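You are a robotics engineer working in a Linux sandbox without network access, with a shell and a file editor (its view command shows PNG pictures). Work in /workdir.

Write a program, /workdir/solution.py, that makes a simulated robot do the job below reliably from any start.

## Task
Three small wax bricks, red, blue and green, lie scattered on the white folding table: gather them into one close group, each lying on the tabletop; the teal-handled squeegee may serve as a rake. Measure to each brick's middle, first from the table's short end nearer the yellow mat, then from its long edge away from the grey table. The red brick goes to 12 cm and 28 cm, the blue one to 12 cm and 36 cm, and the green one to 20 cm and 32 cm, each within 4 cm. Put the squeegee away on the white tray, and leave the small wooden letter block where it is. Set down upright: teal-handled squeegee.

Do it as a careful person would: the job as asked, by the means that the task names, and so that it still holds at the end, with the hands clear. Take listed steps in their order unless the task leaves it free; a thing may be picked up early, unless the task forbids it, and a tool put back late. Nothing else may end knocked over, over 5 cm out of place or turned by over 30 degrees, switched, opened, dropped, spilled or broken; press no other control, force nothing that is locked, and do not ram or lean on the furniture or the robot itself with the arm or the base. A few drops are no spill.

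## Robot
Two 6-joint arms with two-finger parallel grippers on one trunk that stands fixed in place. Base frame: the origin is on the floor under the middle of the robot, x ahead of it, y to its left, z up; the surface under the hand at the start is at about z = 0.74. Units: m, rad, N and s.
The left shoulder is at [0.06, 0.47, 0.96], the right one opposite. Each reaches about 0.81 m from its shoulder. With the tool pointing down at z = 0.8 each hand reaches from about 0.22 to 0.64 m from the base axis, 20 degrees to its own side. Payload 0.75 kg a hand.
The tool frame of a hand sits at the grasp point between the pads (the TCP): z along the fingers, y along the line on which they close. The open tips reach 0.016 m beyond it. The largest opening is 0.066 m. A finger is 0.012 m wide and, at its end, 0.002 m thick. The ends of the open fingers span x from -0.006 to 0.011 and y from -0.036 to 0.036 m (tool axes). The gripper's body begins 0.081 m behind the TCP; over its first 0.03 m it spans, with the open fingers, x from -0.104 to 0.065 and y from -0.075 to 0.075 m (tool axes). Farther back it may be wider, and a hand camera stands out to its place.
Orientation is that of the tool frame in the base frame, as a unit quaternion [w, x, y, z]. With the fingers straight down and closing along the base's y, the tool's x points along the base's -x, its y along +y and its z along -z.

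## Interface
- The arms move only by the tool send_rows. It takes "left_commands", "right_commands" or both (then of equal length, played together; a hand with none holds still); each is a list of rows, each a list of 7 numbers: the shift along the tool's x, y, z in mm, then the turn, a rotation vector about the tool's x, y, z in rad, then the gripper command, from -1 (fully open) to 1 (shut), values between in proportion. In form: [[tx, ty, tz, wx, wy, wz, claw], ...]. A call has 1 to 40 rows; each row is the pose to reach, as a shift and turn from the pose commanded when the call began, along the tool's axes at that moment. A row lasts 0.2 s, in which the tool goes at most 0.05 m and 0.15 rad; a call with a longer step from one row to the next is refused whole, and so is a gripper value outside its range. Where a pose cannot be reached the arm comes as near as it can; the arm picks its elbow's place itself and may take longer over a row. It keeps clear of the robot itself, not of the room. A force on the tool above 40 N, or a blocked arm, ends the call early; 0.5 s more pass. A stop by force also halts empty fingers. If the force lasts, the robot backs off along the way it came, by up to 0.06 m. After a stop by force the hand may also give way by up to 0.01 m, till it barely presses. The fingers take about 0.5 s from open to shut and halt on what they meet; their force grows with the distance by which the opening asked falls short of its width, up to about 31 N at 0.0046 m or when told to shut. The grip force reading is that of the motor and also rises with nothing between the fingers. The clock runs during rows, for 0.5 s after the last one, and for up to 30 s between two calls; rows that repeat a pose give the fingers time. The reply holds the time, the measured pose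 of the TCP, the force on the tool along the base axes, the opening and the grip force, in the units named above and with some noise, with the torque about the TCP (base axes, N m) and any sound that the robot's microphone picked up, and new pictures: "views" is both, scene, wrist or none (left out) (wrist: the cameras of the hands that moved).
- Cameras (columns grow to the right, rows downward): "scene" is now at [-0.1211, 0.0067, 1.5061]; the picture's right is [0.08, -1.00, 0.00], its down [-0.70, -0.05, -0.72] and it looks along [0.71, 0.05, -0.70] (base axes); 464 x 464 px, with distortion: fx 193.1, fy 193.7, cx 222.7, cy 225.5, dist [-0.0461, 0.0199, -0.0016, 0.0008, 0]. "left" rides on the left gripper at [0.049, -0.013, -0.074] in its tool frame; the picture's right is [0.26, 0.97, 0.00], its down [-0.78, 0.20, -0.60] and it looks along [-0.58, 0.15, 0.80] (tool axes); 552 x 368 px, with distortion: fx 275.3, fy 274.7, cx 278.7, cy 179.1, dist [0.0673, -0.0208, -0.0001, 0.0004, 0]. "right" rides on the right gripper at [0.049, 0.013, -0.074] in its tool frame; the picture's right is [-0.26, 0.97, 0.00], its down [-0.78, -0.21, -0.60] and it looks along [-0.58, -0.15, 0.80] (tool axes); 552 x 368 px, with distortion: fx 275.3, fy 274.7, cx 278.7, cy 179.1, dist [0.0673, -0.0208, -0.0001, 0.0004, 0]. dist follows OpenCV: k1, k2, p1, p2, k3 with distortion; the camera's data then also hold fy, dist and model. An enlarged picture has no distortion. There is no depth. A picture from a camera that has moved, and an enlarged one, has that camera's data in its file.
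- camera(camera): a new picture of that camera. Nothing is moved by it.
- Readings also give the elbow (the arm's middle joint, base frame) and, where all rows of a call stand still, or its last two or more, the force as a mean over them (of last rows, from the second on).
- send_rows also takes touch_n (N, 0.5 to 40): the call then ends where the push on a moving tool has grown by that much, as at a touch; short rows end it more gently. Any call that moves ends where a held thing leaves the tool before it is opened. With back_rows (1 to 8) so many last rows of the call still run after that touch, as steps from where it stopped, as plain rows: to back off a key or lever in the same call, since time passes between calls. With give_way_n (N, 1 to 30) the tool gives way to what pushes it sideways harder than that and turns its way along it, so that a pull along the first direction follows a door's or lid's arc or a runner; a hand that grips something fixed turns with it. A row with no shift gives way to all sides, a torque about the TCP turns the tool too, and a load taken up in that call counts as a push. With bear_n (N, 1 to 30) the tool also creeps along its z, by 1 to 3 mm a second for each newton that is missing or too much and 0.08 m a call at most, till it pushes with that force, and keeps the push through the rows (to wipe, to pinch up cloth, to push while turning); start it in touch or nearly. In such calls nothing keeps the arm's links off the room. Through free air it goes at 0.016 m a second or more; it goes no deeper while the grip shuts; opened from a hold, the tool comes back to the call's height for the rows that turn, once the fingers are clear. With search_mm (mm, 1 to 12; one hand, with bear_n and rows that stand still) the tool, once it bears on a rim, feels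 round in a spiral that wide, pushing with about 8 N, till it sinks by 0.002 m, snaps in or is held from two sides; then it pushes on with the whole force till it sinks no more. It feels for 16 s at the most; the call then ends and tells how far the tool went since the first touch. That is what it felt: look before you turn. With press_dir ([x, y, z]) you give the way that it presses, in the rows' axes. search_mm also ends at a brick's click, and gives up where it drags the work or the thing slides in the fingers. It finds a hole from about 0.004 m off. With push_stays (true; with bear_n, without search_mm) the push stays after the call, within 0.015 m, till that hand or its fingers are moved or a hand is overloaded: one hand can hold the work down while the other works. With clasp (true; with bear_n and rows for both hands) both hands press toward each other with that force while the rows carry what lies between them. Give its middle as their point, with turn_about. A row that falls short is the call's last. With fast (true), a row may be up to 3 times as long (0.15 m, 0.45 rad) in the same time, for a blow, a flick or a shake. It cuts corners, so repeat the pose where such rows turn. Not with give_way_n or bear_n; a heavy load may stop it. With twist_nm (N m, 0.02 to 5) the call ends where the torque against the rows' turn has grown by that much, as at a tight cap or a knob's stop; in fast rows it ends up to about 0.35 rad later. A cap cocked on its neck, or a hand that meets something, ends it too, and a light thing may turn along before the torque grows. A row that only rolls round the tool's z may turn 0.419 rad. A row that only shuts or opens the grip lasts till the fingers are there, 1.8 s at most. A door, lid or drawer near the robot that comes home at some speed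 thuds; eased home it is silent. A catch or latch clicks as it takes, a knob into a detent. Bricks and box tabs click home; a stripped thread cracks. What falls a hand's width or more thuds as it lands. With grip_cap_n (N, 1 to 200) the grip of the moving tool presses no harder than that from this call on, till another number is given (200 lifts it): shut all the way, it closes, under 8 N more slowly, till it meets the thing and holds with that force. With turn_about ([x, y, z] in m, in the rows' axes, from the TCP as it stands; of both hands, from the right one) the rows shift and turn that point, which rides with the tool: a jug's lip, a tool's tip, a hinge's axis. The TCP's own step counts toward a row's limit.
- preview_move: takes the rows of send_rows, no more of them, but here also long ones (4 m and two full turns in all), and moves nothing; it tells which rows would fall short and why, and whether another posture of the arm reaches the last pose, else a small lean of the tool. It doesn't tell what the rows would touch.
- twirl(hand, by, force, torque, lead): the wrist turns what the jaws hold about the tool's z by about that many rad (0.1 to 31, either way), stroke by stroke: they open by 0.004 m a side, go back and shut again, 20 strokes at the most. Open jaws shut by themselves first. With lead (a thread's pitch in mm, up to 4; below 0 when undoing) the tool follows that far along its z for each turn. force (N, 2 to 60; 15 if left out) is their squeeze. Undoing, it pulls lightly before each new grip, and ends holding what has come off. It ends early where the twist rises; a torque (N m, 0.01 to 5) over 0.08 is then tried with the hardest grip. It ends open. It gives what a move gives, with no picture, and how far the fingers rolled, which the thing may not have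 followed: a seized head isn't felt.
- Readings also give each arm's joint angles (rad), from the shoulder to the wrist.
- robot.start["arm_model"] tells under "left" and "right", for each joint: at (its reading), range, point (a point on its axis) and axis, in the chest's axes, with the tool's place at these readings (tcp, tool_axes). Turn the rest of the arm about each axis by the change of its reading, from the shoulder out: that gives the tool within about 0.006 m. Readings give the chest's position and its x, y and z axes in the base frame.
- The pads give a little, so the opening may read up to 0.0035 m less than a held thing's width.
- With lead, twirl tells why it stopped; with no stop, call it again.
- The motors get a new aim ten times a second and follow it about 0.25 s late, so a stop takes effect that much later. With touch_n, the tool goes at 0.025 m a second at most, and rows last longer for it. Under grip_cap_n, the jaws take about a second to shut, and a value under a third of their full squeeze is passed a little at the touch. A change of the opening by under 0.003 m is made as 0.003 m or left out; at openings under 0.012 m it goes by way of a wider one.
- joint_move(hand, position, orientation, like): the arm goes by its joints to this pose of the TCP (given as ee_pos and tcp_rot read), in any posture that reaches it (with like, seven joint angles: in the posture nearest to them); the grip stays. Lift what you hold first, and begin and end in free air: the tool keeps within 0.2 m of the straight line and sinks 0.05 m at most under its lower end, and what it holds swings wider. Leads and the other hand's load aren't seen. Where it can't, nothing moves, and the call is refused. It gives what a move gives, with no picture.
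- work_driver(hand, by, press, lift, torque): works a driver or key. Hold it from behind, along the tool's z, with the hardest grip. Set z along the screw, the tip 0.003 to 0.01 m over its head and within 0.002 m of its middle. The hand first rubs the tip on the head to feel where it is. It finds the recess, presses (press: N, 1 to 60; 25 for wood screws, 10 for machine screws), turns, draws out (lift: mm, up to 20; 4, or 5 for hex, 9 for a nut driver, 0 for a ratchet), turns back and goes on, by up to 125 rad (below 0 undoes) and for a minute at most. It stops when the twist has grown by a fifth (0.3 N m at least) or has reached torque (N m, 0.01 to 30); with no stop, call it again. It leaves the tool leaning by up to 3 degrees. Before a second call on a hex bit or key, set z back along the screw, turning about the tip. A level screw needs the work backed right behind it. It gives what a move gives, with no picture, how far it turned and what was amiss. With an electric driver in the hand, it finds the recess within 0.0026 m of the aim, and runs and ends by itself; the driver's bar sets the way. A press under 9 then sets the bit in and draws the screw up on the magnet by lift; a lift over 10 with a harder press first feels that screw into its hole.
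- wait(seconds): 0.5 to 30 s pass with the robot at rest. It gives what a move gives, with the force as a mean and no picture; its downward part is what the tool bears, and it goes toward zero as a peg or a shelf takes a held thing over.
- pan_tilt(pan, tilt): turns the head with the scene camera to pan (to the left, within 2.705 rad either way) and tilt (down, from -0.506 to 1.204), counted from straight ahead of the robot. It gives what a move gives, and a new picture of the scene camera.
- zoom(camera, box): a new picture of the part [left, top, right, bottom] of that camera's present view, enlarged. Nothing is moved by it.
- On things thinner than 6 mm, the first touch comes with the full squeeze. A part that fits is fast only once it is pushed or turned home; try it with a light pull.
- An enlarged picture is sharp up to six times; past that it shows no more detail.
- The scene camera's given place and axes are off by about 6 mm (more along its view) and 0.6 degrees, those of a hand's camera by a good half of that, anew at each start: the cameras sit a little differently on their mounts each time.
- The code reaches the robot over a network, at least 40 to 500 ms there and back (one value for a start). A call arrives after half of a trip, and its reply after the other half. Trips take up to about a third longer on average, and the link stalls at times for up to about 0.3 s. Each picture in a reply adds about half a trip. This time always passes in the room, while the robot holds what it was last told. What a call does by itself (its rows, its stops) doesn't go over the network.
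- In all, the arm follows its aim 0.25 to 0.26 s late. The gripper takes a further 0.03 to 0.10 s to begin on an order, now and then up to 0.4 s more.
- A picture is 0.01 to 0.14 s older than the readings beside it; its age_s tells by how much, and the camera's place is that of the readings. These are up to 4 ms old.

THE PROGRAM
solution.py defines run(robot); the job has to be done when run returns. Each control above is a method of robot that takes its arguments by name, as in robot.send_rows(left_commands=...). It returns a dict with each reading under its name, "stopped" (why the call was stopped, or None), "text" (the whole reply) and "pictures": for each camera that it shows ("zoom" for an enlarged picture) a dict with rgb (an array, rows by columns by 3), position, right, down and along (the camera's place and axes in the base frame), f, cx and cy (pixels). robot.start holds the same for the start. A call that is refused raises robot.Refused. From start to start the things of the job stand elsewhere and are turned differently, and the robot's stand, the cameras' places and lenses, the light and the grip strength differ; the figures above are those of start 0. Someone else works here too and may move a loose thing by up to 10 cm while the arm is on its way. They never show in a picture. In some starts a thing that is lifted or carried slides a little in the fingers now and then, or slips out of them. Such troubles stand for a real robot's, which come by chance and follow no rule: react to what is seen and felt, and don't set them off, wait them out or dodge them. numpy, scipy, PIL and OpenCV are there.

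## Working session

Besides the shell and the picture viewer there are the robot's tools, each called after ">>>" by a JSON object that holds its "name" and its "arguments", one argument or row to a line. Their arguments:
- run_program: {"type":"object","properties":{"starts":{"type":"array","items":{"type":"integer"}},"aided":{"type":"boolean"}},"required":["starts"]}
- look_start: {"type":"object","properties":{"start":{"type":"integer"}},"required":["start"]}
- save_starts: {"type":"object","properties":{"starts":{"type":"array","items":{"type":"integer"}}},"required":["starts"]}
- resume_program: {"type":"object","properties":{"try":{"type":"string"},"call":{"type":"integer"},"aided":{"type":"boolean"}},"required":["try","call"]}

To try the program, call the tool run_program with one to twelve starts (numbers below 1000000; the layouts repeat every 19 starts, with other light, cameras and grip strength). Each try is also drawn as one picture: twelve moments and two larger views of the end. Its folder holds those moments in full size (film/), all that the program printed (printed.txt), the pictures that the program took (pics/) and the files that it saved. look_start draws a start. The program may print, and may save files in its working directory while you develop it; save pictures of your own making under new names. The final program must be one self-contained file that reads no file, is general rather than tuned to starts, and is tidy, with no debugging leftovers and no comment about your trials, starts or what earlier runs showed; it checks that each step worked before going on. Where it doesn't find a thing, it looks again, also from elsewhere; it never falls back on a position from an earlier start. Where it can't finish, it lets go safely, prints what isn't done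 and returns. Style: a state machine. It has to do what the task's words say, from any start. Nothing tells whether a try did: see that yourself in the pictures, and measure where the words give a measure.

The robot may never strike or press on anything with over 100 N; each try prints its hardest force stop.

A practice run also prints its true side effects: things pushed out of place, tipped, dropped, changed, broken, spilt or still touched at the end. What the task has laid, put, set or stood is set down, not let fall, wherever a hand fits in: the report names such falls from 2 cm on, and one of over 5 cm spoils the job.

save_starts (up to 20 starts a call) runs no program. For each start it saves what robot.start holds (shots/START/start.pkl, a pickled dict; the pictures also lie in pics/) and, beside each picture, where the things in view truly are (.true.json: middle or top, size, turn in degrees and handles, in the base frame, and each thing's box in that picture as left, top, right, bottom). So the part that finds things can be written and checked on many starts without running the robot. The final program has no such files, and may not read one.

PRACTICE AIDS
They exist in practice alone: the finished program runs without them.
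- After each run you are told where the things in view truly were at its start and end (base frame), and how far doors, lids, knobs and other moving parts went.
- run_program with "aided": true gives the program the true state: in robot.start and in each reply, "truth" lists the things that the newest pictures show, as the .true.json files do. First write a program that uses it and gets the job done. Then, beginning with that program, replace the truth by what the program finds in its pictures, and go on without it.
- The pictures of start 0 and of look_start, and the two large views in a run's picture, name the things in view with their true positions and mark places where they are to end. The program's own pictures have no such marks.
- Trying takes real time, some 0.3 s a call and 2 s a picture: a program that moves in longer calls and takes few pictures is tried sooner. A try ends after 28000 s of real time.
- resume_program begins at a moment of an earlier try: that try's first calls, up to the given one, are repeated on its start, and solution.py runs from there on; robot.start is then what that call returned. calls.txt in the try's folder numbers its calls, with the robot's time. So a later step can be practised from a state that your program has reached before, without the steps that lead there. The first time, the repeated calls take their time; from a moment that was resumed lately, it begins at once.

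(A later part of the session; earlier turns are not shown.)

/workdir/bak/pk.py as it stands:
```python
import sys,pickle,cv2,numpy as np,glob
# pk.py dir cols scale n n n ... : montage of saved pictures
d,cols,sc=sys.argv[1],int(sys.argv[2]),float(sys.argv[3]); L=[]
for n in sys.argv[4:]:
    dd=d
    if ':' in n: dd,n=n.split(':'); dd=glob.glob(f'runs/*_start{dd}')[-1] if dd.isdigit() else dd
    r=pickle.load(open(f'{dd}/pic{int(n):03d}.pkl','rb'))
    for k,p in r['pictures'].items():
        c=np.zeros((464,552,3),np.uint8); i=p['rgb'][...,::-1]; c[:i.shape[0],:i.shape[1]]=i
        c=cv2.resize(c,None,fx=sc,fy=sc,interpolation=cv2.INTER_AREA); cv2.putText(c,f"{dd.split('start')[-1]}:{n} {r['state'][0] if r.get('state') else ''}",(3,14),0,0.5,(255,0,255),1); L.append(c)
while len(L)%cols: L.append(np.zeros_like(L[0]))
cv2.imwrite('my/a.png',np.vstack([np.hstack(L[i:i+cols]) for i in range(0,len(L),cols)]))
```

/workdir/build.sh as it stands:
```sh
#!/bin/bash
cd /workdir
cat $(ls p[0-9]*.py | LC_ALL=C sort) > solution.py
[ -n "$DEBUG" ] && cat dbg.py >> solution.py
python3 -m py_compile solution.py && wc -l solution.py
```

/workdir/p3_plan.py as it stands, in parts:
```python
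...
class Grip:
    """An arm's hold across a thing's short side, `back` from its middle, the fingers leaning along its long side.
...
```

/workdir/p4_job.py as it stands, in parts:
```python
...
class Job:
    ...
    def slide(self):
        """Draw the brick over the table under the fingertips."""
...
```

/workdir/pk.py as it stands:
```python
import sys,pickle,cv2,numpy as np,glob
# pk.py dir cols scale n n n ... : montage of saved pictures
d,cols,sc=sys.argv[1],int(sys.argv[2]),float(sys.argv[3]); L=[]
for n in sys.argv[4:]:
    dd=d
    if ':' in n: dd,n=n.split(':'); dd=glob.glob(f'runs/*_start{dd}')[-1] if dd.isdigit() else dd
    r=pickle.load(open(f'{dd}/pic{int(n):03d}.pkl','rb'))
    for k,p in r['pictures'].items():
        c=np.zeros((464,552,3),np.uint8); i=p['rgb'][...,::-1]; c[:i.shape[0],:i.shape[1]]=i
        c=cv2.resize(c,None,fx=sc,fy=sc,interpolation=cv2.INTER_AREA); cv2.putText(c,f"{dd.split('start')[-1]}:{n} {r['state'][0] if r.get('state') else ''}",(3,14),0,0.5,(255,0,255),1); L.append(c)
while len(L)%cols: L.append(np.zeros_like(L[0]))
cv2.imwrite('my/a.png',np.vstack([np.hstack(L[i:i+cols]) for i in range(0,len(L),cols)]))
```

>>> {"name": "run_program", "arguments": {
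  "starts": [76,78,83,84,85]
}}

```text
start 76: the program ran to its end; ended at 434 s after 313 calls; force stops 0; side effects: none; picture: runs/033_start76/film.png
truly, at the start (base frame, m): encaustic wax cake middle [0.565, 0.02, 0.749], turned -35.0 degrees; white folding table top [1.09, -0.05, 0.74], turned 180.0 degrees; encaustic wax cake middle [0.505, -0.299, 0.749], turned -147.0 degrees; encaustic wax cake middle [0.626, 0.146, 0.749], turned 74.0 degrees; teal-handled squeegee middle [0.387, -0.364, 0.775], turned -168.0 degrees; gesso tray middle [0.385, 0.244, 0.749], turned -24.0 degrees; paint jar lid middle [0.569, 0.388, 0.9], turned 114.0 degrees; paint jar middle [0.569, 0.388, 0.865], turned 114.0 degrees; paint jar lid middle [0.57, 0.388, 0.817], turned 105.0 degrees; paint jar middle [0.57, 0.388, 0.782], turned 105.0 degrees; paint jar lid middle [0.477, 0.455, 0.9], turned 114.0 degrees; wood type letter A middle [0.673, -0.23, 0.751], turned 180.0 degrees; paint jar middle [0.477, 0.455, 0.865], turned 114.0 degrees; paint jar lid middle [0.478, 0.455, 0.817], turned 105.0 degrees; paint jar middle [0.478, 0.455, 0.782], turned 105.0 degrees
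truly, at the end (base frame, m): encaustic wax cake middle [0.387, -0.099, 0.749], turned -51.0 degrees; white folding table top [1.09, -0.05, 0.74], turned 180.0 degrees; encaustic wax cake middle [0.304, -0.144, 0.749], turned -114.0 degrees; encaustic wax cake middle [0.294, -0.077, 0.749], turned -18.0 degrees; teal-handled squeegee middle [0.382, 0.24, 0.787], turned 96.0 degrees; gesso tray middle [0.385, 0.243, 0.749], turned -24.0 degrees; paint jar lid middle [0.477, 0.455, 0.9], turned 114.0 degrees; paint jar middle [0.477, 0.455, 0.865], turned 114.0 degrees; paint jar lid middle [0.478, 0.455, 0.817], turned 105.0 degrees; paint jar lid middle [0.569, 0.388, 0.9], turned 114.0 degrees; paint jar middle [0.478, 0.455, 0.782], turned 105.0 degrees; paint jar lid middle [0.42, 0.65, 0.809], turned 160.0 degrees; paint jar lid middle [0.602, 0.502, 0.9], turned 114.0 degrees; paint jar middle [0.569, 0.388, 0.865], turned 114.0 degrees; paint jar middle [0.602, 0.502, 0.865], turned 114.0 degrees; paint jar middle [0.42, 0.65, 0.778], turned 160.0 degrees
attempts {'red': 1, 'blue': 1, 'green': 3, 'squeegee': 2}    PLAN carry right lean 44 cost 12.8 final False RAKE 4 squeegee [ 0.45  -
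    #149 MOVED green [0.574 0.017 0.749] hd 54 tilt 0.0 mis 0.06 -> green [

start 78: the program ran to its end; ended at 360 s after 274 calls; force stops 0; side effects: none; picture: runs/033_start78/film.png
truly, at the start (base frame, m): encaustic wax cake middle [0.637, -0.149, 0.749], turned -169.0 degrees; white folding table top [1.19, -0.1, 0.74], turned 180.0 degrees; encaustic wax cake middle [0.675, -0.321, 0.749], turned -102.0 degrees; encaustic wax cake middle [0.586, 0.079, 0.749], turned -62.0 degrees; teal-handled squeegee middle [0.496, -0.374, 0.775], turned 138.0 degrees; gesso tray middle [0.348, 0.151, 0.749], turned 173.0 degrees; paint jar lid middle [0.577, 0.405, 0.9], turned 114.0 degrees; paint jar lid middle [0.669, 0.338, 0.9], turned 114.0 degrees; paint jar middle [0.577, 0.405, 0.865], turned 114.0 degrees; wood type letter A middle [0.68, -0.241, 0.751], turned 180.0 degrees
truly, at the end (base frame, m): encaustic wax cake middle [0.495, -0.156, 0.749], turned 172.0 degrees; white folding table top [1.19, -0.1, 0.74], turned 180.0 degrees; encaustic wax cake middle [0.401, -0.187, 0.749], turned -75.0 degrees; encaustic wax cake middle [0.405, -0.109, 0.749], turned -83.0 degrees; teal-handled squeegee middle [0.351, 0.15, 0.787], turned -126.0 degrees; gesso tray middle [0.349, 0.152, 0.749], turned 173.0 degrees; paint jar lid middle [0.577, 0.405, 0.9], turned 114.0 degrees; paint jar middle [0.577, 0.405, 0.865], turned 114.0 degrees; paint jar lid middle [0.52, 0.6, 0.809], turned 160.0 degrees; paint jar lid middle [0.578, 0.405, 0.817], turned 105.0 degrees; paint jar middle [0.52, 0.6, 0.778], turned 160.0 degrees; paint jar middle [0.578, 0.405, 0.782], turned 105.0 degrees; paint jar lid middle [0.669, 0.338,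 0.9], turned 114.0 degrees; paint jar lid middle [0.702, 0.452, 0.9], turned 114.0 degrees; flat paint brush middle [0.32, 0.74, 0.745], turned -177.0 degrees; fluid paint bottle lid middle [0.62, 0.67, 0.847], turned -170.0 degrees
attempts {'red': 1, 'blue': 1, 'green': 2, 'squeegee': 2}    PLAN carry right lean 44 cost 13.8 final False RAKE 4 squeegee [ 0.503 -
    #132 MOVED green [ 0.644 -0.149  0.749] hd 101 tilt 0.0 mis 0.03 -> gre

start 83: the program ran to its end; ended at 419 s after 297 calls; force stops 0; side effects: none; picture: runs/033_start83/film.png
truly, at the start (base frame, m): encaustic wax cake middle [0.691, -0.217, 0.749], turned 31.0 degrees; white folding table top [1.14, -0.15, 0.74], turned -180.0 degrees; encaustic wax cake middle [0.513, -0.461, 0.749], turned -74.0 degrees; encaustic wax cake middle [0.486, -0.052, 0.749], turned -125.0 degrees; teal-handled squeegee middle [0.297, -0.359, 0.775], turned -24.0 degrees; gesso tray middle [0.362, 0.144, 0.749], turned -6.0 degrees; paint jar lid middle [0.527, 0.355, 0.9], turned 114.0 degrees; paint jar lid middle [0.619, 0.288, 0.9], turned 114.0 degrees; paint jar middle [0.527, 0.355, 0.865], turned 114.0 degrees; paint jar middle [0.619, 0.288, 0.865], turned 114.0 degrees; wood type letter A middle [0.63, -0.309, 0.751], turned -180.0 degrees; paint jar lid middle [0.528, 0.355, 0.817], turned 105.0 degrees; paint jar lid middle [0.62, 0.288, 0.817], turned 105.0 degrees; paint jar middle [0.528, 0.355, 0.782], turned 105.0 degrees; paint jar middle [0.62, 0.288, 0.782], turned 105.0 degrees
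truly, at the end (base frame, m): encaustic wax cake middle [0.436, -0.202, 0.749], turned 57.0 degrees; white folding table top [1.14, -0.15, 0.74], turned -180.0 degrees; encaustic wax cake middle [0.334, -0.234, 0.749], turned -85.0 degrees; encaustic wax cake middle [0.35, -0.16, 0.749], turned -164.0 degrees; teal-handled squeegee middle [0.366, 0.151, 0.787], turned 55.0 degrees; gesso tray middle [0.365, 0.15, 0.749], turned -6.0 degrees; paint jar lid middle [0.527, 0.355, 0.9], turned 114.0 degrees; paint jar lid middle [0.47, 0.55, 0.809], turned 160.0 degrees; paint jar middle [0.527, 0.355, 0.865], turned 114.0 degrees; paint jar middle [0.47, 0.55, 0.778], turned 160.0 degrees; paint jar lid middle [0.528, 0.355, 0.817], turned 105.0 degrees; paint jar middle [0.528, 0.355, 0.782], turned 105.0 degrees; paint jar lid middle [0.652, 0.402, 0.9], turned 114.0 degrees; flat paint brush middle [0.27, 0.69, 0.745], turned -177.0 degrees; paint jar lid middle [0.619, 0.288, 0.9], turned 114.0 degrees; paint jar middle [0.652, 0.402, 0.865], turned 114.0 degrees
attempts {'red': 1, 'blue': 1, 'green': 3, 'squeegee': 1}    PLAN carry right lean 44 cost 19.2 final False RAKE 2 squeegee [ 0.477 -
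    #183 MOVED green [ 0.695 -0.212  0.749] hd 120 tilt 0.0 mis 0.05 -> gre

start 84: the program ran to its end; ended at 433 s after 332 calls; force stops 0; side effects: none; picture: runs/033_start84/film.png
truly, at the start (base frame, m): encaustic wax cake middle [0.683, -0.183, 0.749], turned -133.0 degrees; white folding table top [1.09, -0.1, 0.74], turned 180.0 degrees; encaustic wax cake middle [0.55, -0.209, 0.749], turned 176.0 degrees; encaustic wax cake middle [0.632, 0.116, 0.749], turned -100.0 degrees; teal-handled squeegee middle [0.399, -0.279, 0.775], turned -75.0 degrees; gesso tray middle [0.4, 0.068, 0.749], turned 3.0 degrees; paint jar lid middle [0.569, 0.338, 0.9], turned 114.0 degrees; paint jar lid middle [0.477, 0.405, 0.9], turned 114.0 degrees; paint jar middle [0.569, 0.338, 0.865], turned 114.0 degrees; paint jar middle [0.477, 0.405, 0.865], turned 114.0 degrees; wood type letter A middle [0.707, -0.28, 0.751], turned 180.0 degrees; paint jar lid middle [0.57, 0.338, 0.817], turned 105.0 degrees; paint jar lid middle [0.478, 0.405, 0.817], turned 105.0 degrees; paint jar middle [0.57, 0.338, 0.782], turned 105.0 degrees; paint jar middle [0.478, 0.405, 0.782], turned 105.0 degrees
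truly, at the end (base frame, m): encaustic wax cake middle [0.372, -0.149, 0.749], turned -90.0 degrees; white folding table top [1.09, -0.1, 0.74], turned 180.0 degrees; encaustic wax cake middle [0.293, -0.191, 0.749], turned -166.0 degrees; encaustic wax cake middle [0.288, -0.127, 0.749], turned -174.0 degrees; teal-handled squeegee middle [0.401, 0.065, 0.787], turned -122.0 degrees; gesso tray middle [0.402, 0.071, 0.749], turned 3.0 degrees; paint jar lid middle [0.477, 0.405, 0.9], turned 114.0 degrees; paint jar middle [0.477, 0.405, 0.865], turned 114.0 degrees; paint jar lid middle [0.478, 0.405, 0.817], turned 105.0 degrees; paint jar lid middle [0.42, 0.6, 0.809], turned 160.0 degrees; paint jar middle [0.478, 0.405, 0.782], turned 105.0 degrees; paint jar lid middle [0.602, 0.452, 0.9], turned 114.0 degrees; paint jar lid middle [0.569, 0.338, 0.9], turned 114.0 degrees; paint jar middle [0.42, 0.6, 0.778], turned 160.0 degrees; paint jar middle [0.602, 0.452, 0.865], turned 114.0 degrees; paint jar middle [0.569, 0.338, 0.865], turned 114.0 degrees
attempts {'red': 1, 'blue': 4, 'green': 2, 'squeegee': 1}     #61 SLID 35 grip [ 8.68  -1.267 38.047]
   PLAN carry left lean 44 cost 17.6 final False RAKE 2 squeegee [ 0.473 -0

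start 85: the program ran to its end; ended at 457 s after 414 calls; force stops 0; side effects: none; picture: runs/033_start85/film.png
truly, at the start (base frame, m): encaustic wax cake middle [0.637, -0.081, 0.749], turned 95.0 degrees; white folding table top [1.24, -0.051, 0.74], turned 180.0 degrees; encaustic wax cake middle [0.461, -0.326, 0.749], turned -159.0 degrees; encaustic wax cake middle [0.659, 0.107, 0.749], turned -64.0 degrees; teal-handled squeegee middle [0.447, -0.214, 0.775], turned 174.0 degrees; gesso tray middle [0.396, 0.161, 0.749], turned 20.0 degrees
truly, at the end (base frame, m): encaustic wax cake middle [0.534, -0.107, 0.749], turned 118.0 degrees; white folding table top [1.24, -0.051, 0.74], turned 180.0 degrees; encaustic wax cake middle [0.448, -0.136, 0.749], turned -176.0 degrees; encaustic wax cake middle [0.447, -0.058, 0.749], turned -176.0 degrees; teal-handled squeegee middle [0.394, 0.161, 0.787], turned 142.0 degrees; gesso tray middle [0.396, 0.161, 0.749], turned 20.0 degrees; paint jar lid middle [0.627, 0.455, 0.9], turned 114.0 degrees; paint jar middle [0.627, 0.455, 0.865], turned 114.0 degrees; paint jar lid middle [0.628, 0.455, 0.817], turned 105.0 degrees; paint jar lid middle [0.57, 0.65, 0.809], turned 160.0 degrees; paint jar middle [0.628, 0.455, 0.782], turned 105.0 degrees; paint jar middle [0.57, 0.65, 0.778], turned 160.0 degrees; paint jar lid middle [0.719, 0.388, 0.9], turned 114.0 degrees; flat paint brush middle [0.37, 0.79, 0.745], turned -177.0 degrees; paint jar middle [0.719, 0.388, 0.865], turned 114.0 degrees; paint jar lid middle [0.752, 0.502, 0.9], turned 114.0 degrees
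attempts {'red': 1, 'blue': 4, 'green': 4, 'squeegee': 1}    PLAN carry left lean 44 cost 17.4 final False RAKE 5 squeegee [0.423 0.0
    #124 MOVED blue [0.659 0.107 0.749] hd 28 tilt 0.0 mis 0.06 -> blue [0.
   PLAN carry right lean 44 cost 13.2 final False RAKE 8 squeegee [0.426 0.
    #283 MOVED green [ 0.714 -0.052  0.749] hd 7 tilt 0.0 mis 0.06 -> green
```

```bash
cd /workdir; DEBUG=1 ./build.sh
```

```text
1474 solution.py
```

>>> {"name": "run_program", "arguments": {
  "starts": [215,219,220,221,222,223,224,225,226,227,228,229]
}}

```text
start 215: the program ran to its end; ended at 288 s after 204 calls; force stops 0; side effects: none; picture: runs/034_start215/film.png
truly, at the start (base frame, m): encaustic wax cake middle [0.542, -0.174, 0.749], turned 177.0 degrees; white folding table top [1.14, -0.1, 0.74], turned 180.0 degrees; encaustic wax cake middle [0.542, -0.319, 0.749], turned 16.0 degrees; encaustic wax cake middle [0.614, 0.114, 0.749], turned 65.0 degrees; teal-handled squeegee middle [0.414, -0.394, 0.775], turned 122.0 degrees; gesso tray middle [0.357, 0.123, 0.749], turned 83.0 degrees; paint jar lid middle [0.619, 0.338, 0.9], turned 114.0 degrees; paint jar middle [0.619, 0.338, 0.865], turned 114.0 degrees; paint jar middle [0.527, 0.405, 0.865], turned 114.0 degrees; paint jar lid middle [0.62, 0.338, 0.817], turned 105.0 degrees; paint jar lid middle [0.528, 0.405, 0.817], turned 105.0 degrees; paint jar middle [0.62, 0.338, 0.782], turned 105.0 degrees
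truly, at the end (base frame, m): encaustic wax cake middle [0.43, -0.153, 0.749], turned -175.0 degrees; white folding table top [1.14, -0.1, 0.74], turned 180.0 degrees; encaustic wax cake middle [0.349, -0.194, 0.749], turned -5.0 degrees; encaustic wax cake middle [0.353, -0.119, 0.749], turned 4.0 degrees; teal-handled squeegee middle [0.353, 0.127, 0.787], turned -153.0 degrees; gesso tray middle [0.358, 0.124, 0.749], turned 82.0 degrees; paint jar lid middle [0.527, 0.405, 0.9], turned 114.0 degrees; paint jar middle [0.527, 0.405, 0.865], turned 114.0 degrees; paint jar lid middle [0.47, 0.6, 0.809], turned 160.0 degrees; paint jar lid middle [0.528, 0.405, 0.817], turned 105.0 degrees; paint jar middle [0.47, 0.6, 0.778], turned 160.0 degrees; paint jar middle [0.528, 0.405, 0.782], turned 105.0 degrees; paint jar lid middle [0.619, 0.338, 0.9], turned 114.0 degrees; paint jar lid middle [0.652, 0.452, 0.9], turned 114.0 degrees; paint jar middle [0.619, 0.338, 0.865], turned 114.0 degrees; paint jar middle [0.652, 0.452, 0.865], turned 114.0 degrees
attempts {'red': 2, 'blue': 1, 'green': 1, 'squeegee': 2}     #178 SLID 20 grip [-3.294  0.425 29.601]

start 219: the program ran to its end; ended at 227 s after 210 calls; force stops 0; side effects: none; picture: runs/034_start219/film.png
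truly, at the start (base frame, m): encaustic wax cake middle [0.599, -0.064, 0.749], turned 17.0 degrees; white folding table top [1.14, 0.05, 0.74], turned 180.0 degrees; encaustic wax cake middle [0.548, -0.191, 0.749], turned 107.0 degrees; encaustic wax cake middle [0.638, 0.077, 0.749], turned 38.0 degrees; teal-handled squeegee middle [0.332, -0.252, 0.775], turned 53.0 degrees; gesso tray middle [0.394, 0.225, 0.749], turned 158.0 degrees; wood type letter A middle [0.63, -0.161, 0.751], turned 180.0 degrees
truly, at the end (base frame, m): encaustic wax cake middle [0.433, -0.006, 0.749], turned 31.0 degrees; white folding table top [1.14, 0.05, 0.74], turned 180.0 degrees; encaustic wax cake middle [0.339, -0.04, 0.749], turned 90.0 degrees; encaustic wax cake middle [0.343, 0.039, 0.749], turned 1.0 degrees; teal-handled squeegee middle [0.391, 0.228, 0.787], turned 38.0 degrees; gesso tray middle [0.396, 0.225, 0.749], turned 158.0 degrees; paint jar lid middle [0.527, 0.555, 0.9], turned 114.0 degrees; paint jar middle [0.527, 0.555, 0.865], turned 114.0 degrees; paint jar lid middle [0.528, 0.555, 0.817], turned 105.0 degrees; paint jar lid middle [0.619, 0.488, 0.9], turned 114.0 degrees; paint jar middle [0.528, 0.555, 0.782], turned 105.0 degrees; paint jar middle [0.619, 0.488, 0.865], turned 114.0 degrees; paint jar lid middle [0.62, 0.488, 0.817], turned 105.0 degrees; paint jar lid middle [0.652, 0.602, 0.9], turned 114.0 degrees; paint jar middle [0.62, 0.488, 0.782], turned 105.0 degrees; paint jar middle [0.652, 0.602, 0.865], turned 114.0 degrees
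attempts {'red': 1, 'blue': 2, 'green': 1, 'squeegee': 2}

start 220: the program ran to its end; ended at 266 s after 201 calls; force stops 0; side effects: none; picture: runs/034_start220/film.png
truly, at the start (base frame, m): encaustic wax cake middle [0.554, -0.214, 0.749], turned -123.0 degrees; white folding table top [1.14, -0.1, 0.74], turned -180.0 degrees; encaustic wax cake middle [0.619, -0.321, 0.749], turned -34.0 degrees; encaustic wax cake middle [0.529, 0.119, 0.749], turned -169.0 degrees; teal-handled squeegee middle [0.42, -0.425, 0.775], turned -51.0 degrees; gesso tray middle [0.381, 0.185, 0.749], turned 127.0 degrees; paint jar lid middle [0.619, 0.338, 0.9], turned 114.0 degrees; wood type letter A middle [0.735, -0.28, 0.751], turned -180.0 degrees; paint jar lid middle [0.527, 0.405, 0.9], turned 114.0 degrees; paint jar middle [0.619, 0.338, 0.865], turned 114.0 degrees; paint jar middle [0.527, 0.405, 0.865], turned 114.0 degrees; paint jar lid middle [0.62, 0.338, 0.817], turned 105.0 degrees; paint jar lid middle [0.528, 0.405, 0.817], turned 105.0 degrees
truly, at the end (base frame, m): encaustic wax cake middle [0.427, -0.143, 0.749], turned -89.0 degrees; white folding table top [1.14, -0.1, 0.74], turned -180.0 degrees; encaustic wax cake middle [0.35, -0.179, 0.749], turned 1.0 degrees; encaustic wax cake middle [0.346, -0.099, 0.749], turned -178.0 degrees; teal-handled squeegee middle [0.381, 0.187, 0.787], turned -108.0 degrees; gesso tray middle [0.381, 0.185, 0.749], turned 127.0 degrees; paint jar lid middle [0.527, 0.405, 0.9], turned 114.0 degrees; paint jar middle [0.527, 0.405, 0.865], turned 114.0 degrees; paint jar lid middle [0.47, 0.6, 0.809], turned 160.0 degrees; paint jar lid middle [0.528, 0.405, 0.817], turned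 105.0 degrees; paint jar middle [0.47, 0.6, 0.778], turned 160.0 degrees; paint jar middle [0.528, 0.405, 0.782], turned 105.0 degrees; paint jar lid middle [0.619, 0.338, 0.9], turned 114.0 degrees; paint jar lid middle [0.652, 0.452, 0.9], turned 114.0 degrees; paint jar middle [0.619, 0.338, 0.865], turned 114.0 degrees; paint jar middle [0.652, 0.452, 0.865], turned 114.0 degrees
attempts {'red': 1, 'blue': 1, 'green': 1, 'squeegee': 2}

start 221: the program ran to its end; ended at 299 s after 200 calls; force stops 0; side effects: none; picture: runs/034_start221/film.png
truly, at the start (base frame, m): encaustic wax cake middle [0.579, -0.187, 0.749], turned -174.0 degrees; white folding table top [1.19, -0.05, 0.74], turned -180.0 degrees; encaustic wax cake middle [0.445, -0.315, 0.749], turned -93.0 degrees; encaustic wax cake middle [0.585, -0.018, 0.749], turned 95.0 degrees; teal-handled squeegee middle [0.351, -0.267, 0.775], turned 92.0 degrees; gesso tray middle [0.359, 0.205, 0.749], turned 157.0 degrees; wood type letter A middle [0.637, -0.23, 0.751], turned -180.0 degrees; paint jar lid middle [0.669, 0.388, 0.9], turned 114.0 degrees; paint jar middle [0.669, 0.388, 0.865], turned 114.0 degrees
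truly, at the end (base frame, m): encaustic wax cake middle [0.489, -0.107, 0.749], turned -161.0 degrees; white folding table top [1.19, -0.05, 0.74], turned -180.0 degrees; encaustic wax cake middle [0.395, -0.136, 0.749], turned -79.0 degrees; encaustic wax cake middle [0.401, -0.064, 0.749], turned 104.0 degrees; teal-handled squeegee middle [0.362, 0.21, 0.787], turned 34.0 degrees; gesso tray middle [0.359, 0.205, 0.749], turned 157.0 degrees; paint jar lid middle [0.577, 0.455, 0.9], turned 114.0 degrees; paint jar middle [0.577, 0.455, 0.865], turned 114.0 degrees; paint jar lid middle [0.578, 0.455, 0.817], turned 105.0 degrees; paint jar lid middle [0.52, 0.65, 0.809], turned 160.0 degrees; paint jar middle [0.578, 0.455, 0.782], turned 105.0 degrees; paint jar middle [0.52, 0.65, 0.778], turned 160.0 degrees; paint jar lid middle [0.669, 0.388, 0.9], turned 114.0 degrees; paint jar middle [0.669, 0.388, 0.865], turned 114.0 degrees; paint jar lid middle [0.702, 0.502, 0.9], turned 114.0 degrees; paint jar lid middle [0.67, 0.388, 0.817], turned 105.0 degrees
attempts {'red': 1, 'blue': 1, 'green': 1, 'squeegee': 3}     #102 SLID 37 grip [10.226  1.17  45.922]
   #103 STOPPED stopped in row 2 (right hand): the held thing left the tool

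start 222: the program ran to its end; ended at 373 s after 262 calls; force stops 0; side effects: squeegee tipped; picture: runs/034_start222/film.png
truly, at the start (base frame, m): encaustic wax cake middle [0.652, -0.122, 0.749], turned 153.0 degrees; white folding table top [1.09, -0.1, 0.74], turned -180.0 degrees; encaustic wax cake middle [0.628, -0.394, 0.749], turned -43.0 degrees; encaustic wax cake middle [0.577, 0.12, 0.749], turned 134.0 degrees; teal-handled squeegee middle [0.288, -0.405, 0.775], turned 74.0 degrees; gesso tray middle [0.337, 0.106, 0.749], turned -120.0 degrees; paint jar lid middle [0.569, 0.338, 0.9], turned 114.0 degrees; paint jar middle [0.569, 0.338, 0.865], turned 114.0 degrees; paint jar lid middle [0.57, 0.338, 0.817], turned 105.0 degrees; paint jar middle [0.57, 0.338, 0.782], turned 105.0 degrees; paint jar lid middle [0.477, 0.405, 0.9], turned 114.0 degrees; paint jar middle [0.477, 0.405, 0.865], turned 114.0 degrees; paint jar lid middle [0.478, 0.405, 0.817], turned 105.0 degrees; paint jar middle [0.478, 0.405, 0.782], turned 105.0 degrees; paint jar lid middle [0.602, 0.452, 0.9], turned 114.0 degrees
truly, at the end (base frame, m): encaustic wax cake middle [0.376, -0.148, 0.749], turned 77.0 degrees; white folding table top [1.09, -0.1, 0.74], turned -180.0 degrees; encaustic wax cake middle [0.295, -0.19, 0.749], turned 18.0 degrees; encaustic wax cake middle [0.297, -0.12, 0.749], turned -6.0 degrees; teal-handled squeegee middle [0.346, 0.154, 0.774], turned 174.0 degrees; gesso tray middle [0.339, 0.105, 0.749], turned -120.0 degrees; paint jar lid middle [0.477, 0.405, 0.9], turned 114.0 degrees; paint jar middle [0.477, 0.405, 0.865], turned 114.0 degrees; paint jar lid middle [0.478, 0.405, 0.817], turned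 105.0 degrees; paint jar lid middle [0.42, 0.6, 0.809], turned 160.0 degrees; paint jar middle [0.478, 0.405, 0.782], turned 105.0 degrees; paint jar middle [0.42, 0.6, 0.778], turned 160.0 degrees; paint jar lid middle [0.602, 0.452, 0.9], turned 114.0 degrees; paint jar lid middle [0.569, 0.338, 0.9], turned 114.0 degrees; paint jar middle [0.602, 0.452, 0.865], turned 114.0 degrees; paint jar middle [0.569, 0.338, 0.865], turned 114.0 degrees
attempts {'red': 1, 'blue': 2, 'green': 2, 'squeegee': 2} Not done: the squeegee is not in its place.

start 223: the program ran to its end; ended at 359 s after 282 calls; force stops 0; side effects: none; picture: runs/034_start223/film.png
truly, at the start (base frame, m): encaustic wax cake middle [0.52, -0.155, 0.749], turned 143.0 degrees; white folding table top [1.19, 0.0, 0.74], turned 180.0 degrees; encaustic wax cake middle [0.61, -0.168, 0.749], turned 163.0 degrees; encaustic wax cake middle [0.581, 0.047, 0.749], turned -3.0 degrees; teal-handled squeegee middle [0.484, -0.246, 0.775], turned -168.0 degrees; gesso tray middle [0.393, 0.228, 0.749], turned -180.0 degrees; wood type letter A middle [0.68, -0.217, 0.751], turned 180.0 degrees
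truly, at the end (base frame, m): encaustic wax cake middle [0.488, -0.049, 0.749], turned 153.0 degrees; white folding table top [1.19, 0.0, 0.74], turned 180.0 degrees; encaustic wax cake middle [0.402, -0.078, 0.749], turned 176.0 degrees; encaustic wax cake middle [0.404, 0.0, 0.749], turned -3.0 degrees; teal-handled squeegee middle [0.394, 0.234, 0.787], turned -125.0 degrees; gesso tray middle [0.393, 0.229, 0.749], turned -179.0 degrees; paint jar lid middle [0.577, 0.505, 0.9], turned 114.0 degrees; paint jar middle [0.577, 0.505, 0.865], turned 114.0 degrees; paint jar lid middle [0.578, 0.505, 0.817], turned 105.0 degrees; paint jar middle [0.578, 0.505, 0.782], turned 105.0 degrees; paint jar lid middle [0.669, 0.438, 0.9], turned 114.0 degrees; paint jar lid middle [0.52, 0.7, 0.809], turned 160.0 degrees; paint jar middle [0.669, 0.438, 0.865], turned 114.0 degrees; paint jar middle [0.52, 0.7, 0.778], turned 160.0 degrees; paint jar lid middle [0.67, 0.438, 0.817], turned 105.0 degrees; paint jar lid middle [0.702, 0.552, 0.9], turned 114.0 degrees
attempts {'red': 2, 'blue': 2, 'green': 1, 'squeegee': 3}     #212 SLID 24 grip [-12.019  -1.586  36.101]

start 224: the program ran to its end; ended at 217 s after 183 calls; force stops 0; side effects: none; picture: runs/034_start224/film.png
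truly, at the start (base frame, m): encaustic wax cake middle [0.572, -0.148, 0.749], turned -9.0 degrees; white folding table top [1.14, -0.1, 0.74], turned -180.0 degrees; encaustic wax cake middle [0.522, -0.262, 0.749], turned -15.0 degrees; encaustic wax cake middle [0.513, 0.006, 0.749], turned -139.0 degrees; teal-handled squeegee middle [0.29, -0.298, 0.775], turned -149.0 degrees; gesso tray middle [0.363, 0.045, 0.749], turned 24.0 degrees; wood type letter A middle [0.586, -0.28, 0.751], turned -180.0 degrees
truly, at the end (base frame, m): encaustic wax cake middle [0.427, -0.15, 0.749], turned -1.0 degrees; white folding table top [1.14, -0.1, 0.74], turned -180.0 degrees; encaustic wax cake middle [0.346, -0.189, 0.749], turned 6.0 degrees; encaustic wax cake middle [0.348, -0.109, 0.749], turned -164.0 degrees; teal-handled squeegee middle [0.364, 0.042, 0.787], turned -100.0 degrees; gesso tray middle [0.363, 0.046, 0.749], turned 24.0 degrees; paint jar lid middle [0.527, 0.405, 0.9], turned 114.0 degrees; paint jar middle [0.527, 0.405, 0.865], turned 114.0 degrees; paint jar lid middle [0.47, 0.6, 0.809], turned 160.0 degrees; paint jar lid middle [0.528, 0.405, 0.817], turned 105.0 degrees; paint jar middle [0.47, 0.6, 0.778], turned 160.0 degrees; paint jar middle [0.528, 0.405, 0.782], turned 105.0 degrees; paint jar lid middle [0.619, 0.338, 0.9], turned 114.0 degrees; paint jar lid middle [0.652, 0.452, 0.9], turned 114.0 degrees; paint jar middle [0.619, 0.338, 0.865], turned 114.0 degrees; paint jar middle [0.652, 0.452, 0.865], turned 114.0 degrees
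attempts {'red': 1, 'blue': 1, 'green': 1, 'squeegee': 2}

start 225: the program ran to its end; ended at 273 s after 197 calls; force stops 0; side effects: none; picture: runs/034_start225/film.png
truly, at the start (base frame, m): encaustic wax cake middle [0.565, -0.019, 0.749], turned -158.0 degrees; white folding table top [1.14, -0.05, 0.74], turned 180.0 degrees; encaustic wax cake middle [0.534, -0.178, 0.749], turned -134.0 degrees; encaustic wax cake middle [0.557, 0.109, 0.749], turned -121.0 degrees; teal-handled squeegee middle [0.304, -0.38, 0.775], turned 44.0 degrees; gesso tray middle [0.382, 0.163, 0.749], turned -132.0 degrees; wood type letter A middle [0.63, -0.267, 0.751], turned 180.0 degrees; paint jar lid middle [0.619, 0.388, 0.9], turned 114.0 degrees; paint jar middle [0.619, 0.388, 0.865], turned 114.0 degrees; paint jar lid middle [0.62, 0.388, 0.817], turned 105.0 degrees; paint jar lid middle [0.527, 0.455, 0.9], turned 114.0 degrees; paint jar middle [0.527, 0.455, 0.865], turned 114.0 degrees; paint jar middle [0.62, 0.388, 0.782], turned 105.0 degrees; paint jar lid middle [0.528, 0.455, 0.817], turned 105.0 degrees; paint jar middle [0.528, 0.455, 0.782], turned 105.0 degrees
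truly, at the end (base frame, m): encaustic wax cake middle [0.424, -0.1, 0.749], turned -154.0 degrees; white folding table top [1.14, -0.05, 0.74], turned 180.0 degrees; encaustic wax cake middle [0.342, -0.14, 0.749], turned -90.0 degrees; encaustic wax cake middle [0.344, -0.066, 0.749], turned 179.0 degrees; teal-handled squeegee middle [0.387, 0.162, 0.787], turned -9.0 degrees; gesso tray middle [0.382, 0.163, 0.749], turned -132.0 degrees; paint jar lid middle [0.527, 0.455, 0.9], turned 114.0 degrees; paint jar middle [0.527, 0.455, 0.865], turned 114.0 degrees; paint jar lid middle [0.528, 0.455, 0.817], turned 105.0 degrees; paint jar middle [0.528, 0.455, 0.782], turned 105.0 degrees; paint jar lid middle [0.47, 0.65, 0.809], turned 160.0 degrees; paint jar lid middle [0.619, 0.388, 0.9], turned 114.0 degrees; paint jar middle [0.619, 0.388, 0.865], turned 114.0 degrees; paint jar middle [0.47, 0.65, 0.778], turned 160.0 degrees; paint jar lid middle [0.652, 0.502, 0.9], turned 114.0 degrees; paint jar middle [0.652, 0.502, 0.865], turned 114.0 degrees
attempts {'red': 1, 'blue': 1, 'green': 1, 'squeegee': 2}

start 226: the program ran to its end; ended at 233 s after 210 calls; force stops 0; side effects: none; picture: runs/034_start226/film.png
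truly, at the start (base frame, m): encaustic wax cake middle [0.607, -0.07, 0.749], turned 149.0 degrees; white folding table top [1.09, -0.05, 0.74], turned 180.0 degrees; encaustic wax cake middle [0.579, -0.255, 0.749], turned 170.0 degrees; encaustic wax cake middle [0.443, -0.021, 0.749], turned -105.0 degrees; teal-handled squeegee middle [0.361, -0.321, 0.775], turned 130.0 degrees; gesso tray middle [0.406, 0.19, 0.749], turned -88.0 degrees; paint jar lid middle [0.569, 0.388, 0.9], turned 114.0 degrees; wood type letter A middle [0.653, -0.23, 0.751], turned 180.0 degrees; paint jar lid middle [0.477, 0.455, 0.9], turned 114.0 degrees; paint jar middle [0.569, 0.388, 0.865], turned 114.0 degrees; paint jar middle [0.477, 0.455, 0.865], turned 114.0 degrees; paint jar lid middle [0.57, 0.388, 0.817], turned 105.0 degrees; paint jar lid middle [0.478, 0.455, 0.817], turned 105.0 degrees; paint jar middle [0.57, 0.388, 0.782], turned 105.0 degrees; paint jar middle [0.478, 0.455, 0.782], turned 105.0 degrees
truly, at the end (base frame, m): encaustic wax cake middle [0.373, -0.101, 0.749], turned -120.0 degrees; white folding table top [1.09, -0.05, 0.74], turned 180.0 degrees; encaustic wax cake middle [0.293, -0.139, 0.749], turned 180.0 degrees; encaustic wax cake middle [0.29, -0.065, 0.749], turned -179.0 degrees; teal-handled squeegee middle [0.408, 0.191, 0.787], turned -146.0 degrees; gesso tray middle [0.408, 0.19, 0.749], turned -88.0 degrees; paint jar lid middle [0.477, 0.455, 0.9], turned 114.0 degrees; paint jar middle [0.477, 0.455, 0.865], turned 114.0 degrees; paint jar lid middle [0.478, 0.455, 0.817], turned 105.0 degrees; paint jar lid middle [0.569, 0.388, 0.9], turned 114.0 degrees; paint jar middle [0.478, 0.455, 0.782], turned 105.0 degrees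; paint jar lid middle [0.42, 0.65, 0.809], turned 160.0 degrees; paint jar lid middle [0.602, 0.502, 0.9], turned 114.0 degrees; paint jar middle [0.569, 0.388, 0.865], turned 114.0 degrees; paint jar middle [0.602, 0.502, 0.865], turned 114.0 degrees; paint jar middle [0.42, 0.65, 0.778], turned 160.0 degrees
attempts {'red': 1, 'blue': 1, 'green': 1, 'squeegee': 2}

start 227: the program ran to its end; ended at 266 s after 210 calls; force stops 0; side effects: none; picture: runs/034_start227/film.png
truly, at the start (base frame, m): encaustic wax cake middle [0.67, -0.185, 0.749], turned -47.0 degrees; white folding table top [1.09, -0.1, 0.74], turned -180.0 degrees; encaustic wax cake middle [0.469, -0.259, 0.749], turned -167.0 degrees; encaustic wax cake middle [0.611, 0.07, 0.749], turned 99.0 degrees; teal-handled squeegee middle [0.329, -0.333, 0.775], turned -111.0 degrees; gesso tray middle [0.357, 0.071, 0.749], turned 25.0 degrees; wood type letter A middle [0.625, -0.28, 0.751], turned -180.0 degrees; paint jar lid middle [0.569, 0.338, 0.9], turned 114.0 degrees; paint jar middle [0.569, 0.338, 0.865], turned 114.0 degrees; paint jar lid middle [0.477, 0.405, 0.9], turned 114.0 degrees; paint jar lid middle [0.57, 0.338, 0.817], turned 105.0 degrees; paint jar middle [0.477, 0.405, 0.865], turned 114.0 degrees; paint jar middle [0.57, 0.338, 0.782], turned 105.0 degrees; paint jar lid middle [0.478, 0.405, 0.817], turned 105.0 degrees
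truly, at the end (base frame, m): encaustic wax cake middle [0.383, -0.148, 0.749], turned -27.0 degrees; white folding table top [1.09, -0.1, 0.74], turned -180.0 degrees; encaustic wax cake middle [0.291, -0.19, 0.749], turned -178.0 degrees; encaustic wax cake middle [0.299, -0.104, 0.749], turned 73.0 degrees; teal-handled squeegee middle [0.356, 0.073, 0.787], turned -97.0 degrees; gesso tray middle [0.358, 0.073, 0.749], turned 25.0 degrees; paint jar lid middle [0.477, 0.405, 0.9], turned 114.0 degrees; paint jar middle [0.477, 0.405, 0.865], turned 114.0 degrees; paint jar lid middle [0.478, 0.405, 0.817], turned 105.0 degrees; paint jar lid middle [0.42, 0.6, 0.809], turned 160.0 degrees; paint jar middle [0.478, 0.405, 0.782], turned 105.0 degrees; paint jar lid middle [0.602, 0.452, 0.9], turned 114.0 degrees; paint jar middle [0.42, 0.6, 0.778], turned 160.0 degrees; paint jar lid middle [0.569, 0.338, 0.9], turned 114.0 degrees; paint jar middle [0.602, 0.452, 0.865], turned 114.0 degrees; paint jar middle [0.569, 0.338, 0.865], turned 114.0 degrees
attempts {'red': 1, 'blue': 2, 'green': 1, 'squeegee': 2}

start 228: the program ran to its end; ended at 377 s after 250 calls; force stops 0; side effects: none; picture: runs/034_start228/film.png
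truly, at the start (base frame, m): encaustic wax cake middle [0.565, 0.02, 0.749], turned -35.0 degrees; white folding table top [1.09, -0.05, 0.74], turned 180.0 degrees; encaustic wax cake middle [0.505, -0.299, 0.749], turned -147.0 degrees; encaustic wax cake middle [0.626, 0.146, 0.749], turned 74.0 degrees; teal-handled squeegee middle [0.387, -0.364, 0.775], turned -168.0 degrees; gesso tray middle [0.385, 0.244, 0.749], turned -24.0 degrees; wood type letter A middle [0.673, -0.23, 0.751], turned 180.0 degrees; paint jar lid middle [0.569, 0.388, 0.9], turned 114.0 degrees; paint jar middle [0.569, 0.388, 0.865], turned 114.0 degrees; paint jar lid middle [0.477, 0.455, 0.9], turned 114.0 degrees; paint jar middle [0.477, 0.455, 0.865], turned 114.0 degrees; paint jar lid middle [0.57, 0.388, 0.817], turned 105.0 degrees; paint jar lid middle [0.478, 0.455, 0.817], turned 105.0 degrees; paint jar middle [0.57, 0.388, 0.782], turned 105.0 degrees; paint jar middle [0.478, 0.455, 0.782], turned 105.0 degrees
truly, at the end (base frame, m): encaustic wax cake middle [0.379, -0.106, 0.749], turned -93.0 degrees; white folding table top [1.09, -0.05, 0.74], turned 180.0 degrees; encaustic wax cake middle [0.303, -0.144, 0.749], turned 178.0 degrees; encaustic wax cake middle [0.3, -0.071, 0.749], turned -3.0 degrees; teal-handled squeegee middle [0.392, 0.242, 0.787], turned 83.0 degrees; gesso tray middle [0.385, 0.244, 0.749], turned -24.0 degrees; paint jar lid middle [0.477, 0.455, 0.9], turned 114.0 degrees; paint jar middle [0.477, 0.455, 0.865], turned 114.0 degrees; paint jar lid middle [0.478, 0.455, 0.817], turned 105.0 degrees; paint jar lid middle [0.569, 0.388, 0.9], turned 114.0 degrees; paint jar middle [0.478, 0.455, 0.782], turned 105.0 degrees;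 paint jar lid middle [0.42, 0.65, 0.809], turned 160.0 degrees; paint jar middle [0.569, 0.388, 0.865], turned 114.0 degrees; paint jar lid middle [0.602, 0.502, 0.9], turned 114.0 degrees; paint jar middle [0.602, 0.502, 0.865], turned 114.0 degrees; paint jar middle [0.42, 0.65, 0.778], turned 160.0 degrees
attempts {'red': 2, 'blue': 1, 'green': 2, 'squeegee': 2}

start 229: the program ran to its end; ended at 273 s after 239 calls; force stops 0; side effects: none; picture: runs/034_start229/film.png
truly, at the start (base frame, m): encaustic wax cake middle [0.589, 0.079, 0.749], turned 56.0 degrees; white folding table top [1.04, 0.05, 0.74], turned 180.0 degrees; encaustic wax cake middle [0.602, -0.242, 0.749], turned -164.0 degrees; encaustic wax cake middle [0.588, 0.256, 0.749], turned -50.0 degrees; teal-handled squeegee middle [0.515, -0.156, 0.775], turned 11.0 degrees; gesso tray middle [0.436, 0.255, 0.749], turned 75.0 degrees; paint jar lid middle [0.519, 0.488, 0.9], turned 114.0 degrees; paint jar middle [0.519, 0.488, 0.865], turned 114.0 degrees; paint jar lid middle [0.427, 0.555, 0.9], turned 114.0 degrees; paint jar lid middle [0.52, 0.488, 0.817], turned 105.0 degrees; paint jar middle [0.427, 0.555, 0.865], turned 114.0 degrees; paint jar middle [0.52, 0.488, 0.782], turned 105.0 degrees; paint jar lid middle [0.428, 0.555, 0.817], turned 105.0 degrees; paint jar middle [0.428, 0.555, 0.782], turned 105.0 degrees; paint jar lid middle [0.552, 0.602, 0.9], turned 114.0 degrees
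truly, at the end (base frame, m): encaustic wax cake middle [0.327, -0.007, 0.749], turned 78.0 degrees; white folding table top [1.04, 0.05, 0.74], turned 180.0 degrees; encaustic wax cake middle [0.237, -0.04, 0.749], turned -107.0 degrees; encaustic wax cake middle [0.246, 0.04, 0.749], turned 108.0 degrees; teal-handled squeegee middle [0.436, 0.259, 0.787], turned -158.0 degrees; gesso tray middle [0.438, 0.255, 0.749], turned 75.0 degrees; paint jar lid middle [0.427, 0.555, 0.9], turned 114.0 degrees; paint jar middle [0.427, 0.555, 0.865], turned 114.0 degrees; paint jar lid middle [0.519, 0.488, 0.9], turned 114.0 degrees; paint jar lid middle [0.428, 0.555, 0.817], turned 105.0 degrees; paint jar middle [0.519, 0.488, 0.865], turned 114.0 degrees; paint jar lid middle [0.52, 0.488, 0.817], turned 105.0 degrees; paint jar middle [0.428, 0.555, 0.782], turned 105.0 degrees; paint jar lid middle [0.552, 0.602, 0.9], turned 114.0 degrees; paint jar middle [0.552, 0.602, 0.865], turned 114.0 degrees; paint jar middle [0.52, 0.488, 0.782], turned 105.0 degrees
attempts {'red': 2, 'blue': 1, 'green': 1, 'squeegee': 2}
```

```bash
cd /workdir; awk '/PLAN carry left.*squeegee/{p=1} p' runs/034_start222/log.txt | cut -c1-200 | head -90; ls runs/034_start222 | tail -32 | tr '\n' ' '
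```

```text
   PLAN carry left lean 24 cost 1.8 final True squeegee [ 0.313 -0.019  0.775] hd -18 tilt 0.1 mis 0.00 -> squeegee [0.334 0.099 0.787] hd 3 tilt 0.0 mis 0.00
[307s #210] reach
      #211 move left [ 0.265 -0.003  0.96 ] ok True err [ 5.3  6.1 -9.6] str 0.553 F [-8.5, 19.9, -5.0] op 0.066
      #212 move left [ 0.265 -0.003  0.899] ok True err [-0.2 -2.4 -3.3] str 0.482 F [7.0, -20.3, -2.7] op 0.066
    #214 sight squeegee [ 0.306 -0.017  0.772] hd -11 tilt 2.5 mis 0.03 off [-6.322  1.885 -2.791] up [2.398 0.848]
      #215 move left [ 0.279 -0.009  0.856] ok True err [-1.4 -2.4  4.9] str 0.490 F [-6.8, 16.7, 2.4] op 0.066
      #216 move left [ 0.279 -0.009  0.856] ok True err [0.9 0.2 0.8] str 0.490 F [-5.0, 16.3, 1.4] op 0.066
    #217 sight squeegee [ 0.309 -0.016  0.774] hd -11 tilt 3.0 mis 0.02 off [2.641 0.124 1.306] up [2.854 0.981]
      #218 move left [ 0.305 -0.015  0.799] ok True err [-2.3  0.8 -0.6] str 0.498 F [-7.3, 16.0, 4.4] op 0.066
      #219 move left [ 0.306 -0.015  0.796] ok True err [-1.8  0.3  0.4] str 0.499 F [-5.0, 11.0, 4.2] op 0.066
      #220 move left [ 0.307 -0.016  0.793] ok True err [-1.   0.7  0.9] str 0.499 F [-5.1, 12.7, 4.9] op 0.066
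      #221 move left [ 0.308 -0.016  0.79 ] ok True err [-1.   0.2  0.4] str 0.500 F [-7.8, 15.5, 4.9] op 0.066
      #222 move left [ 0.309 -0.016  0.788] ok True err [-0.7  0.7 -0.5] str 0.500 F [-6.8, 16.0, 5.2] op 0.066
[327s #222] grip
    #224 held -2 grip [-2.339  5.613 11.375]
    opening 0.0317
[329s #224] carry
      #225 move left [ 0.31  -0.016  0.82 ] ok True err [-1.4  2.3 -7.9] str 0.502 F [-0.1, 0.8, -10.8] op 0.0314
    #226 held -0 grip [-2.377  5.348 11.27 ]
      #227 move left [0.313 0.008 0.82 ] ok True err [-0.6  0.5 -0. ] str 0.485 F [6.9, -20.1, -8.7] op 0.0314
    #228 held -0 grip [-2.275  4.784 10.954]
      #229 move left [0.316 0.027 0.82 ] ok True err [-0.1 -1.1 -0.6] str 0.471 F [6.8, -18.7, -9.0] op 0.0314
    #230 held 0 grip [-2.485  5.077 11.224]
      #231 move left [0.322 0.063 0.82 ] ok True err [-1.1  0.7  0.3] str 0.445 F [7.0, -16.7, -8.2] op 0.0314
    #232 held -0 grip [-2.25   4.549 11.12 ]
      #233 move left [0.324 0.082 0.82 ] ok True err [ 0.9  0.5 -0. ] str 0.432 F [6.8, -15.5, -8.4] op 0.0314
    #234 held 0 grip [-2.338  5.048 11.203]
      #235 move left [0.328 0.106 0.82 ] ok True err [-0.9 -1.  -0.2] str 0.415 F [6.4, -15.2, -8.8] op 0.0314
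    #236 held -0 grip [-2.312  4.798 11.166]
[340s #237] set_down
      #238 move left [0.328 0.106 0.809] ok True err [-0.1 -0.5  3.8] str 0.415 F [-0.7, 0.7, 4.4] op 0.0314
      #239 move left [0.328 0.106 0.806] ok True err [-0.2  1.1  1.9] str 0.415 F [-4.5, 5.5, 3.4] op 0.0314
      #240 move left [0.328 0.106 0.803] ok True err [0.1 0.9 2.3] str 0.414 F [-3.0, 3.7, 4.0] op 0.0314
      #241 move left [0.328 0.106 0.8  ] ok True err [0.4 0.9 3.1] str 0.414 F [-2.1, 3.3, 4.4] op 0.0314
      #242 move left [0.328 0.106 0.797] ok True err [0.8 0.2 4.5] str 0.414 F [-1.3, -0.4, 4.4] op 0.0314
      #243 move left [0.328 0.106 0.794] ok True err [1.2 0.2 5. ] str 0.414 F [-2.2, 4.1, 5.1] op 0.0317
      #244 move left [0.328 0.106 0.791] ok True err [1.8 0.3 7.1] str 0.414 F [-3.0, 2.9, 8.8] op 0.0314
    LAND squeegee centre 1.1 -0.5
[349s #244] centre
    #245 SEAT squeegee [0.331 0.104 0.79 ] hd 3 tilt 4.3 mis 0.05 foot-tray [-2.851  7.268]
      #246 move left [0.33  0.106 0.809] ok True err [1.  0.3 2.3] str 0.415 F [1.8, -1.3, -11.1] op 0.0314
      #247 move left [0.334 0.099 0.812] ok True err [1.5 0.3 2.9] str 0.424 F [-5.5, 14.4, 1.8] op 0.0314
      #248 move left [0.334 0.099 0.809] ok True err [ 1.  -0.4  3.1] str 0.423 F [0.8, 0.3, 4.5] op 0.0314
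      #249 move left [0.334 0.099 0.806] ok True err [ 0.2 -0.8  3. ] str 0.423 F [1.1, -3.3, 4.0] op 0.0314
      #250 move left [0.334 0.099 0.803] ok True err [-0.6 -0.3  2.6] str 0.423 F [0.4, 1.0, 4.5] op 0.0314
      #251 move left [0.334 0.099 0.8  ] ok True err [-0.4 -0.7  3.7] str 0.423 F [-1.1, 1.3, 6.5] op 0.0314
      #252 move left [0.334 0.099 0.797] ok True err [-0.3 -1.2  4.5] str 0.423 F [-1.5, 1.2, 7.8] op 0.0314
      #253 move left [0.334 0.099 0.794] ok True err [ 0.5 -1.7  7.2] str 0.422 F [-3.7, 5.3, 11.2] op 0.0314
    #254 SEAT squeegee [0.337 0.095 0.79 ] hd 2 tilt 2.9 mis 0.07 foot-tray [ 2.572 -2.137]
[358s #254] let_go
      #255 move left [0.334 0.097 0.801] ok True err [-0.2 -0.2  2.3] str 0.425 F [-0.3, 2.9, -9.5] op 0.0314
    #257 SEAT squeegee [0.336 0.096 0.79 ] hd -1 tilt 8.4 mis 0.03 foot-tray [ 2.339 -7.698]
      #258 move left [0.332 0.096 0.813] ok True err [ 1.8 -1.   3.3] str 0.426 F [2.2, -2.7, -9.3] op 0.0535
[363s #258] survey
      #259 move left [0.322 0.095 0.893] ok True err [-0.6 -0.8 -0.6] str 0.435 F [1.2, 0.4, -9.0] op 0.0535
      #260 move left [0.321 0.094 0.96 ] ok True err [-0.9 -0.2  2.6] str 0.500 F [-10.8, 13.8, -3.2] op 0.0535
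      #261 move left [0.34 0.47 1.02] ok True err [-0.4  0.3 -3.8] str 0.382 F [1.3, -1.2, -9.0] op 0.0653
      tray [0.336 0.098 0.749] hd 150 tilt 0.0 mis 0.00
      block [ 0.722 -0.288  0.751] hd 91 tilt 0.0 mis 0.10
      red [ 0.293 -0.199  0.749] hd 106 tilt 0.0 mis 0.04
      blue [ 0.295 -0.126  0.749] hd 85 tilt 0.0 mis 0.08
      green [ 0.372 -0.155  0.749] hd 168 tilt 0.0 mis 0.09
      squeegee [0.348 0.152 0.768] hd 174 tilt 90.0 mis 0.04
[372s #262] choose
[372s #262] finish
Not done: the squeegee is not in its place.
pic175.pkl pic177.pkl pic179.pkl pic181.pkl pic183.pkl pic185.pkl pic187.pkl pic189.pkl pic191.pkl pic193.pkl pic194.pkl pic204.pkl pic210.pkl pic213.pkl pic214.pkl pic217.pkl pic224.pkl pic226.pkl pic228.pkl pic230.pkl pic232.pkl pic234.pkl pic236.pkl pic237.pkl pic245.pkl pic254.pkl pic257.pkl pic262.pkl pics printed.txt solution.py start.pkl 
```

```bash
cd /workdir; python pk.py runs/034_start222 3 1 210 245 254 257 262 236; grep -h "SEAT" -A0 runs/0{26,27,28,33,34}*/log.txt | wc -l
```

```text
401
```

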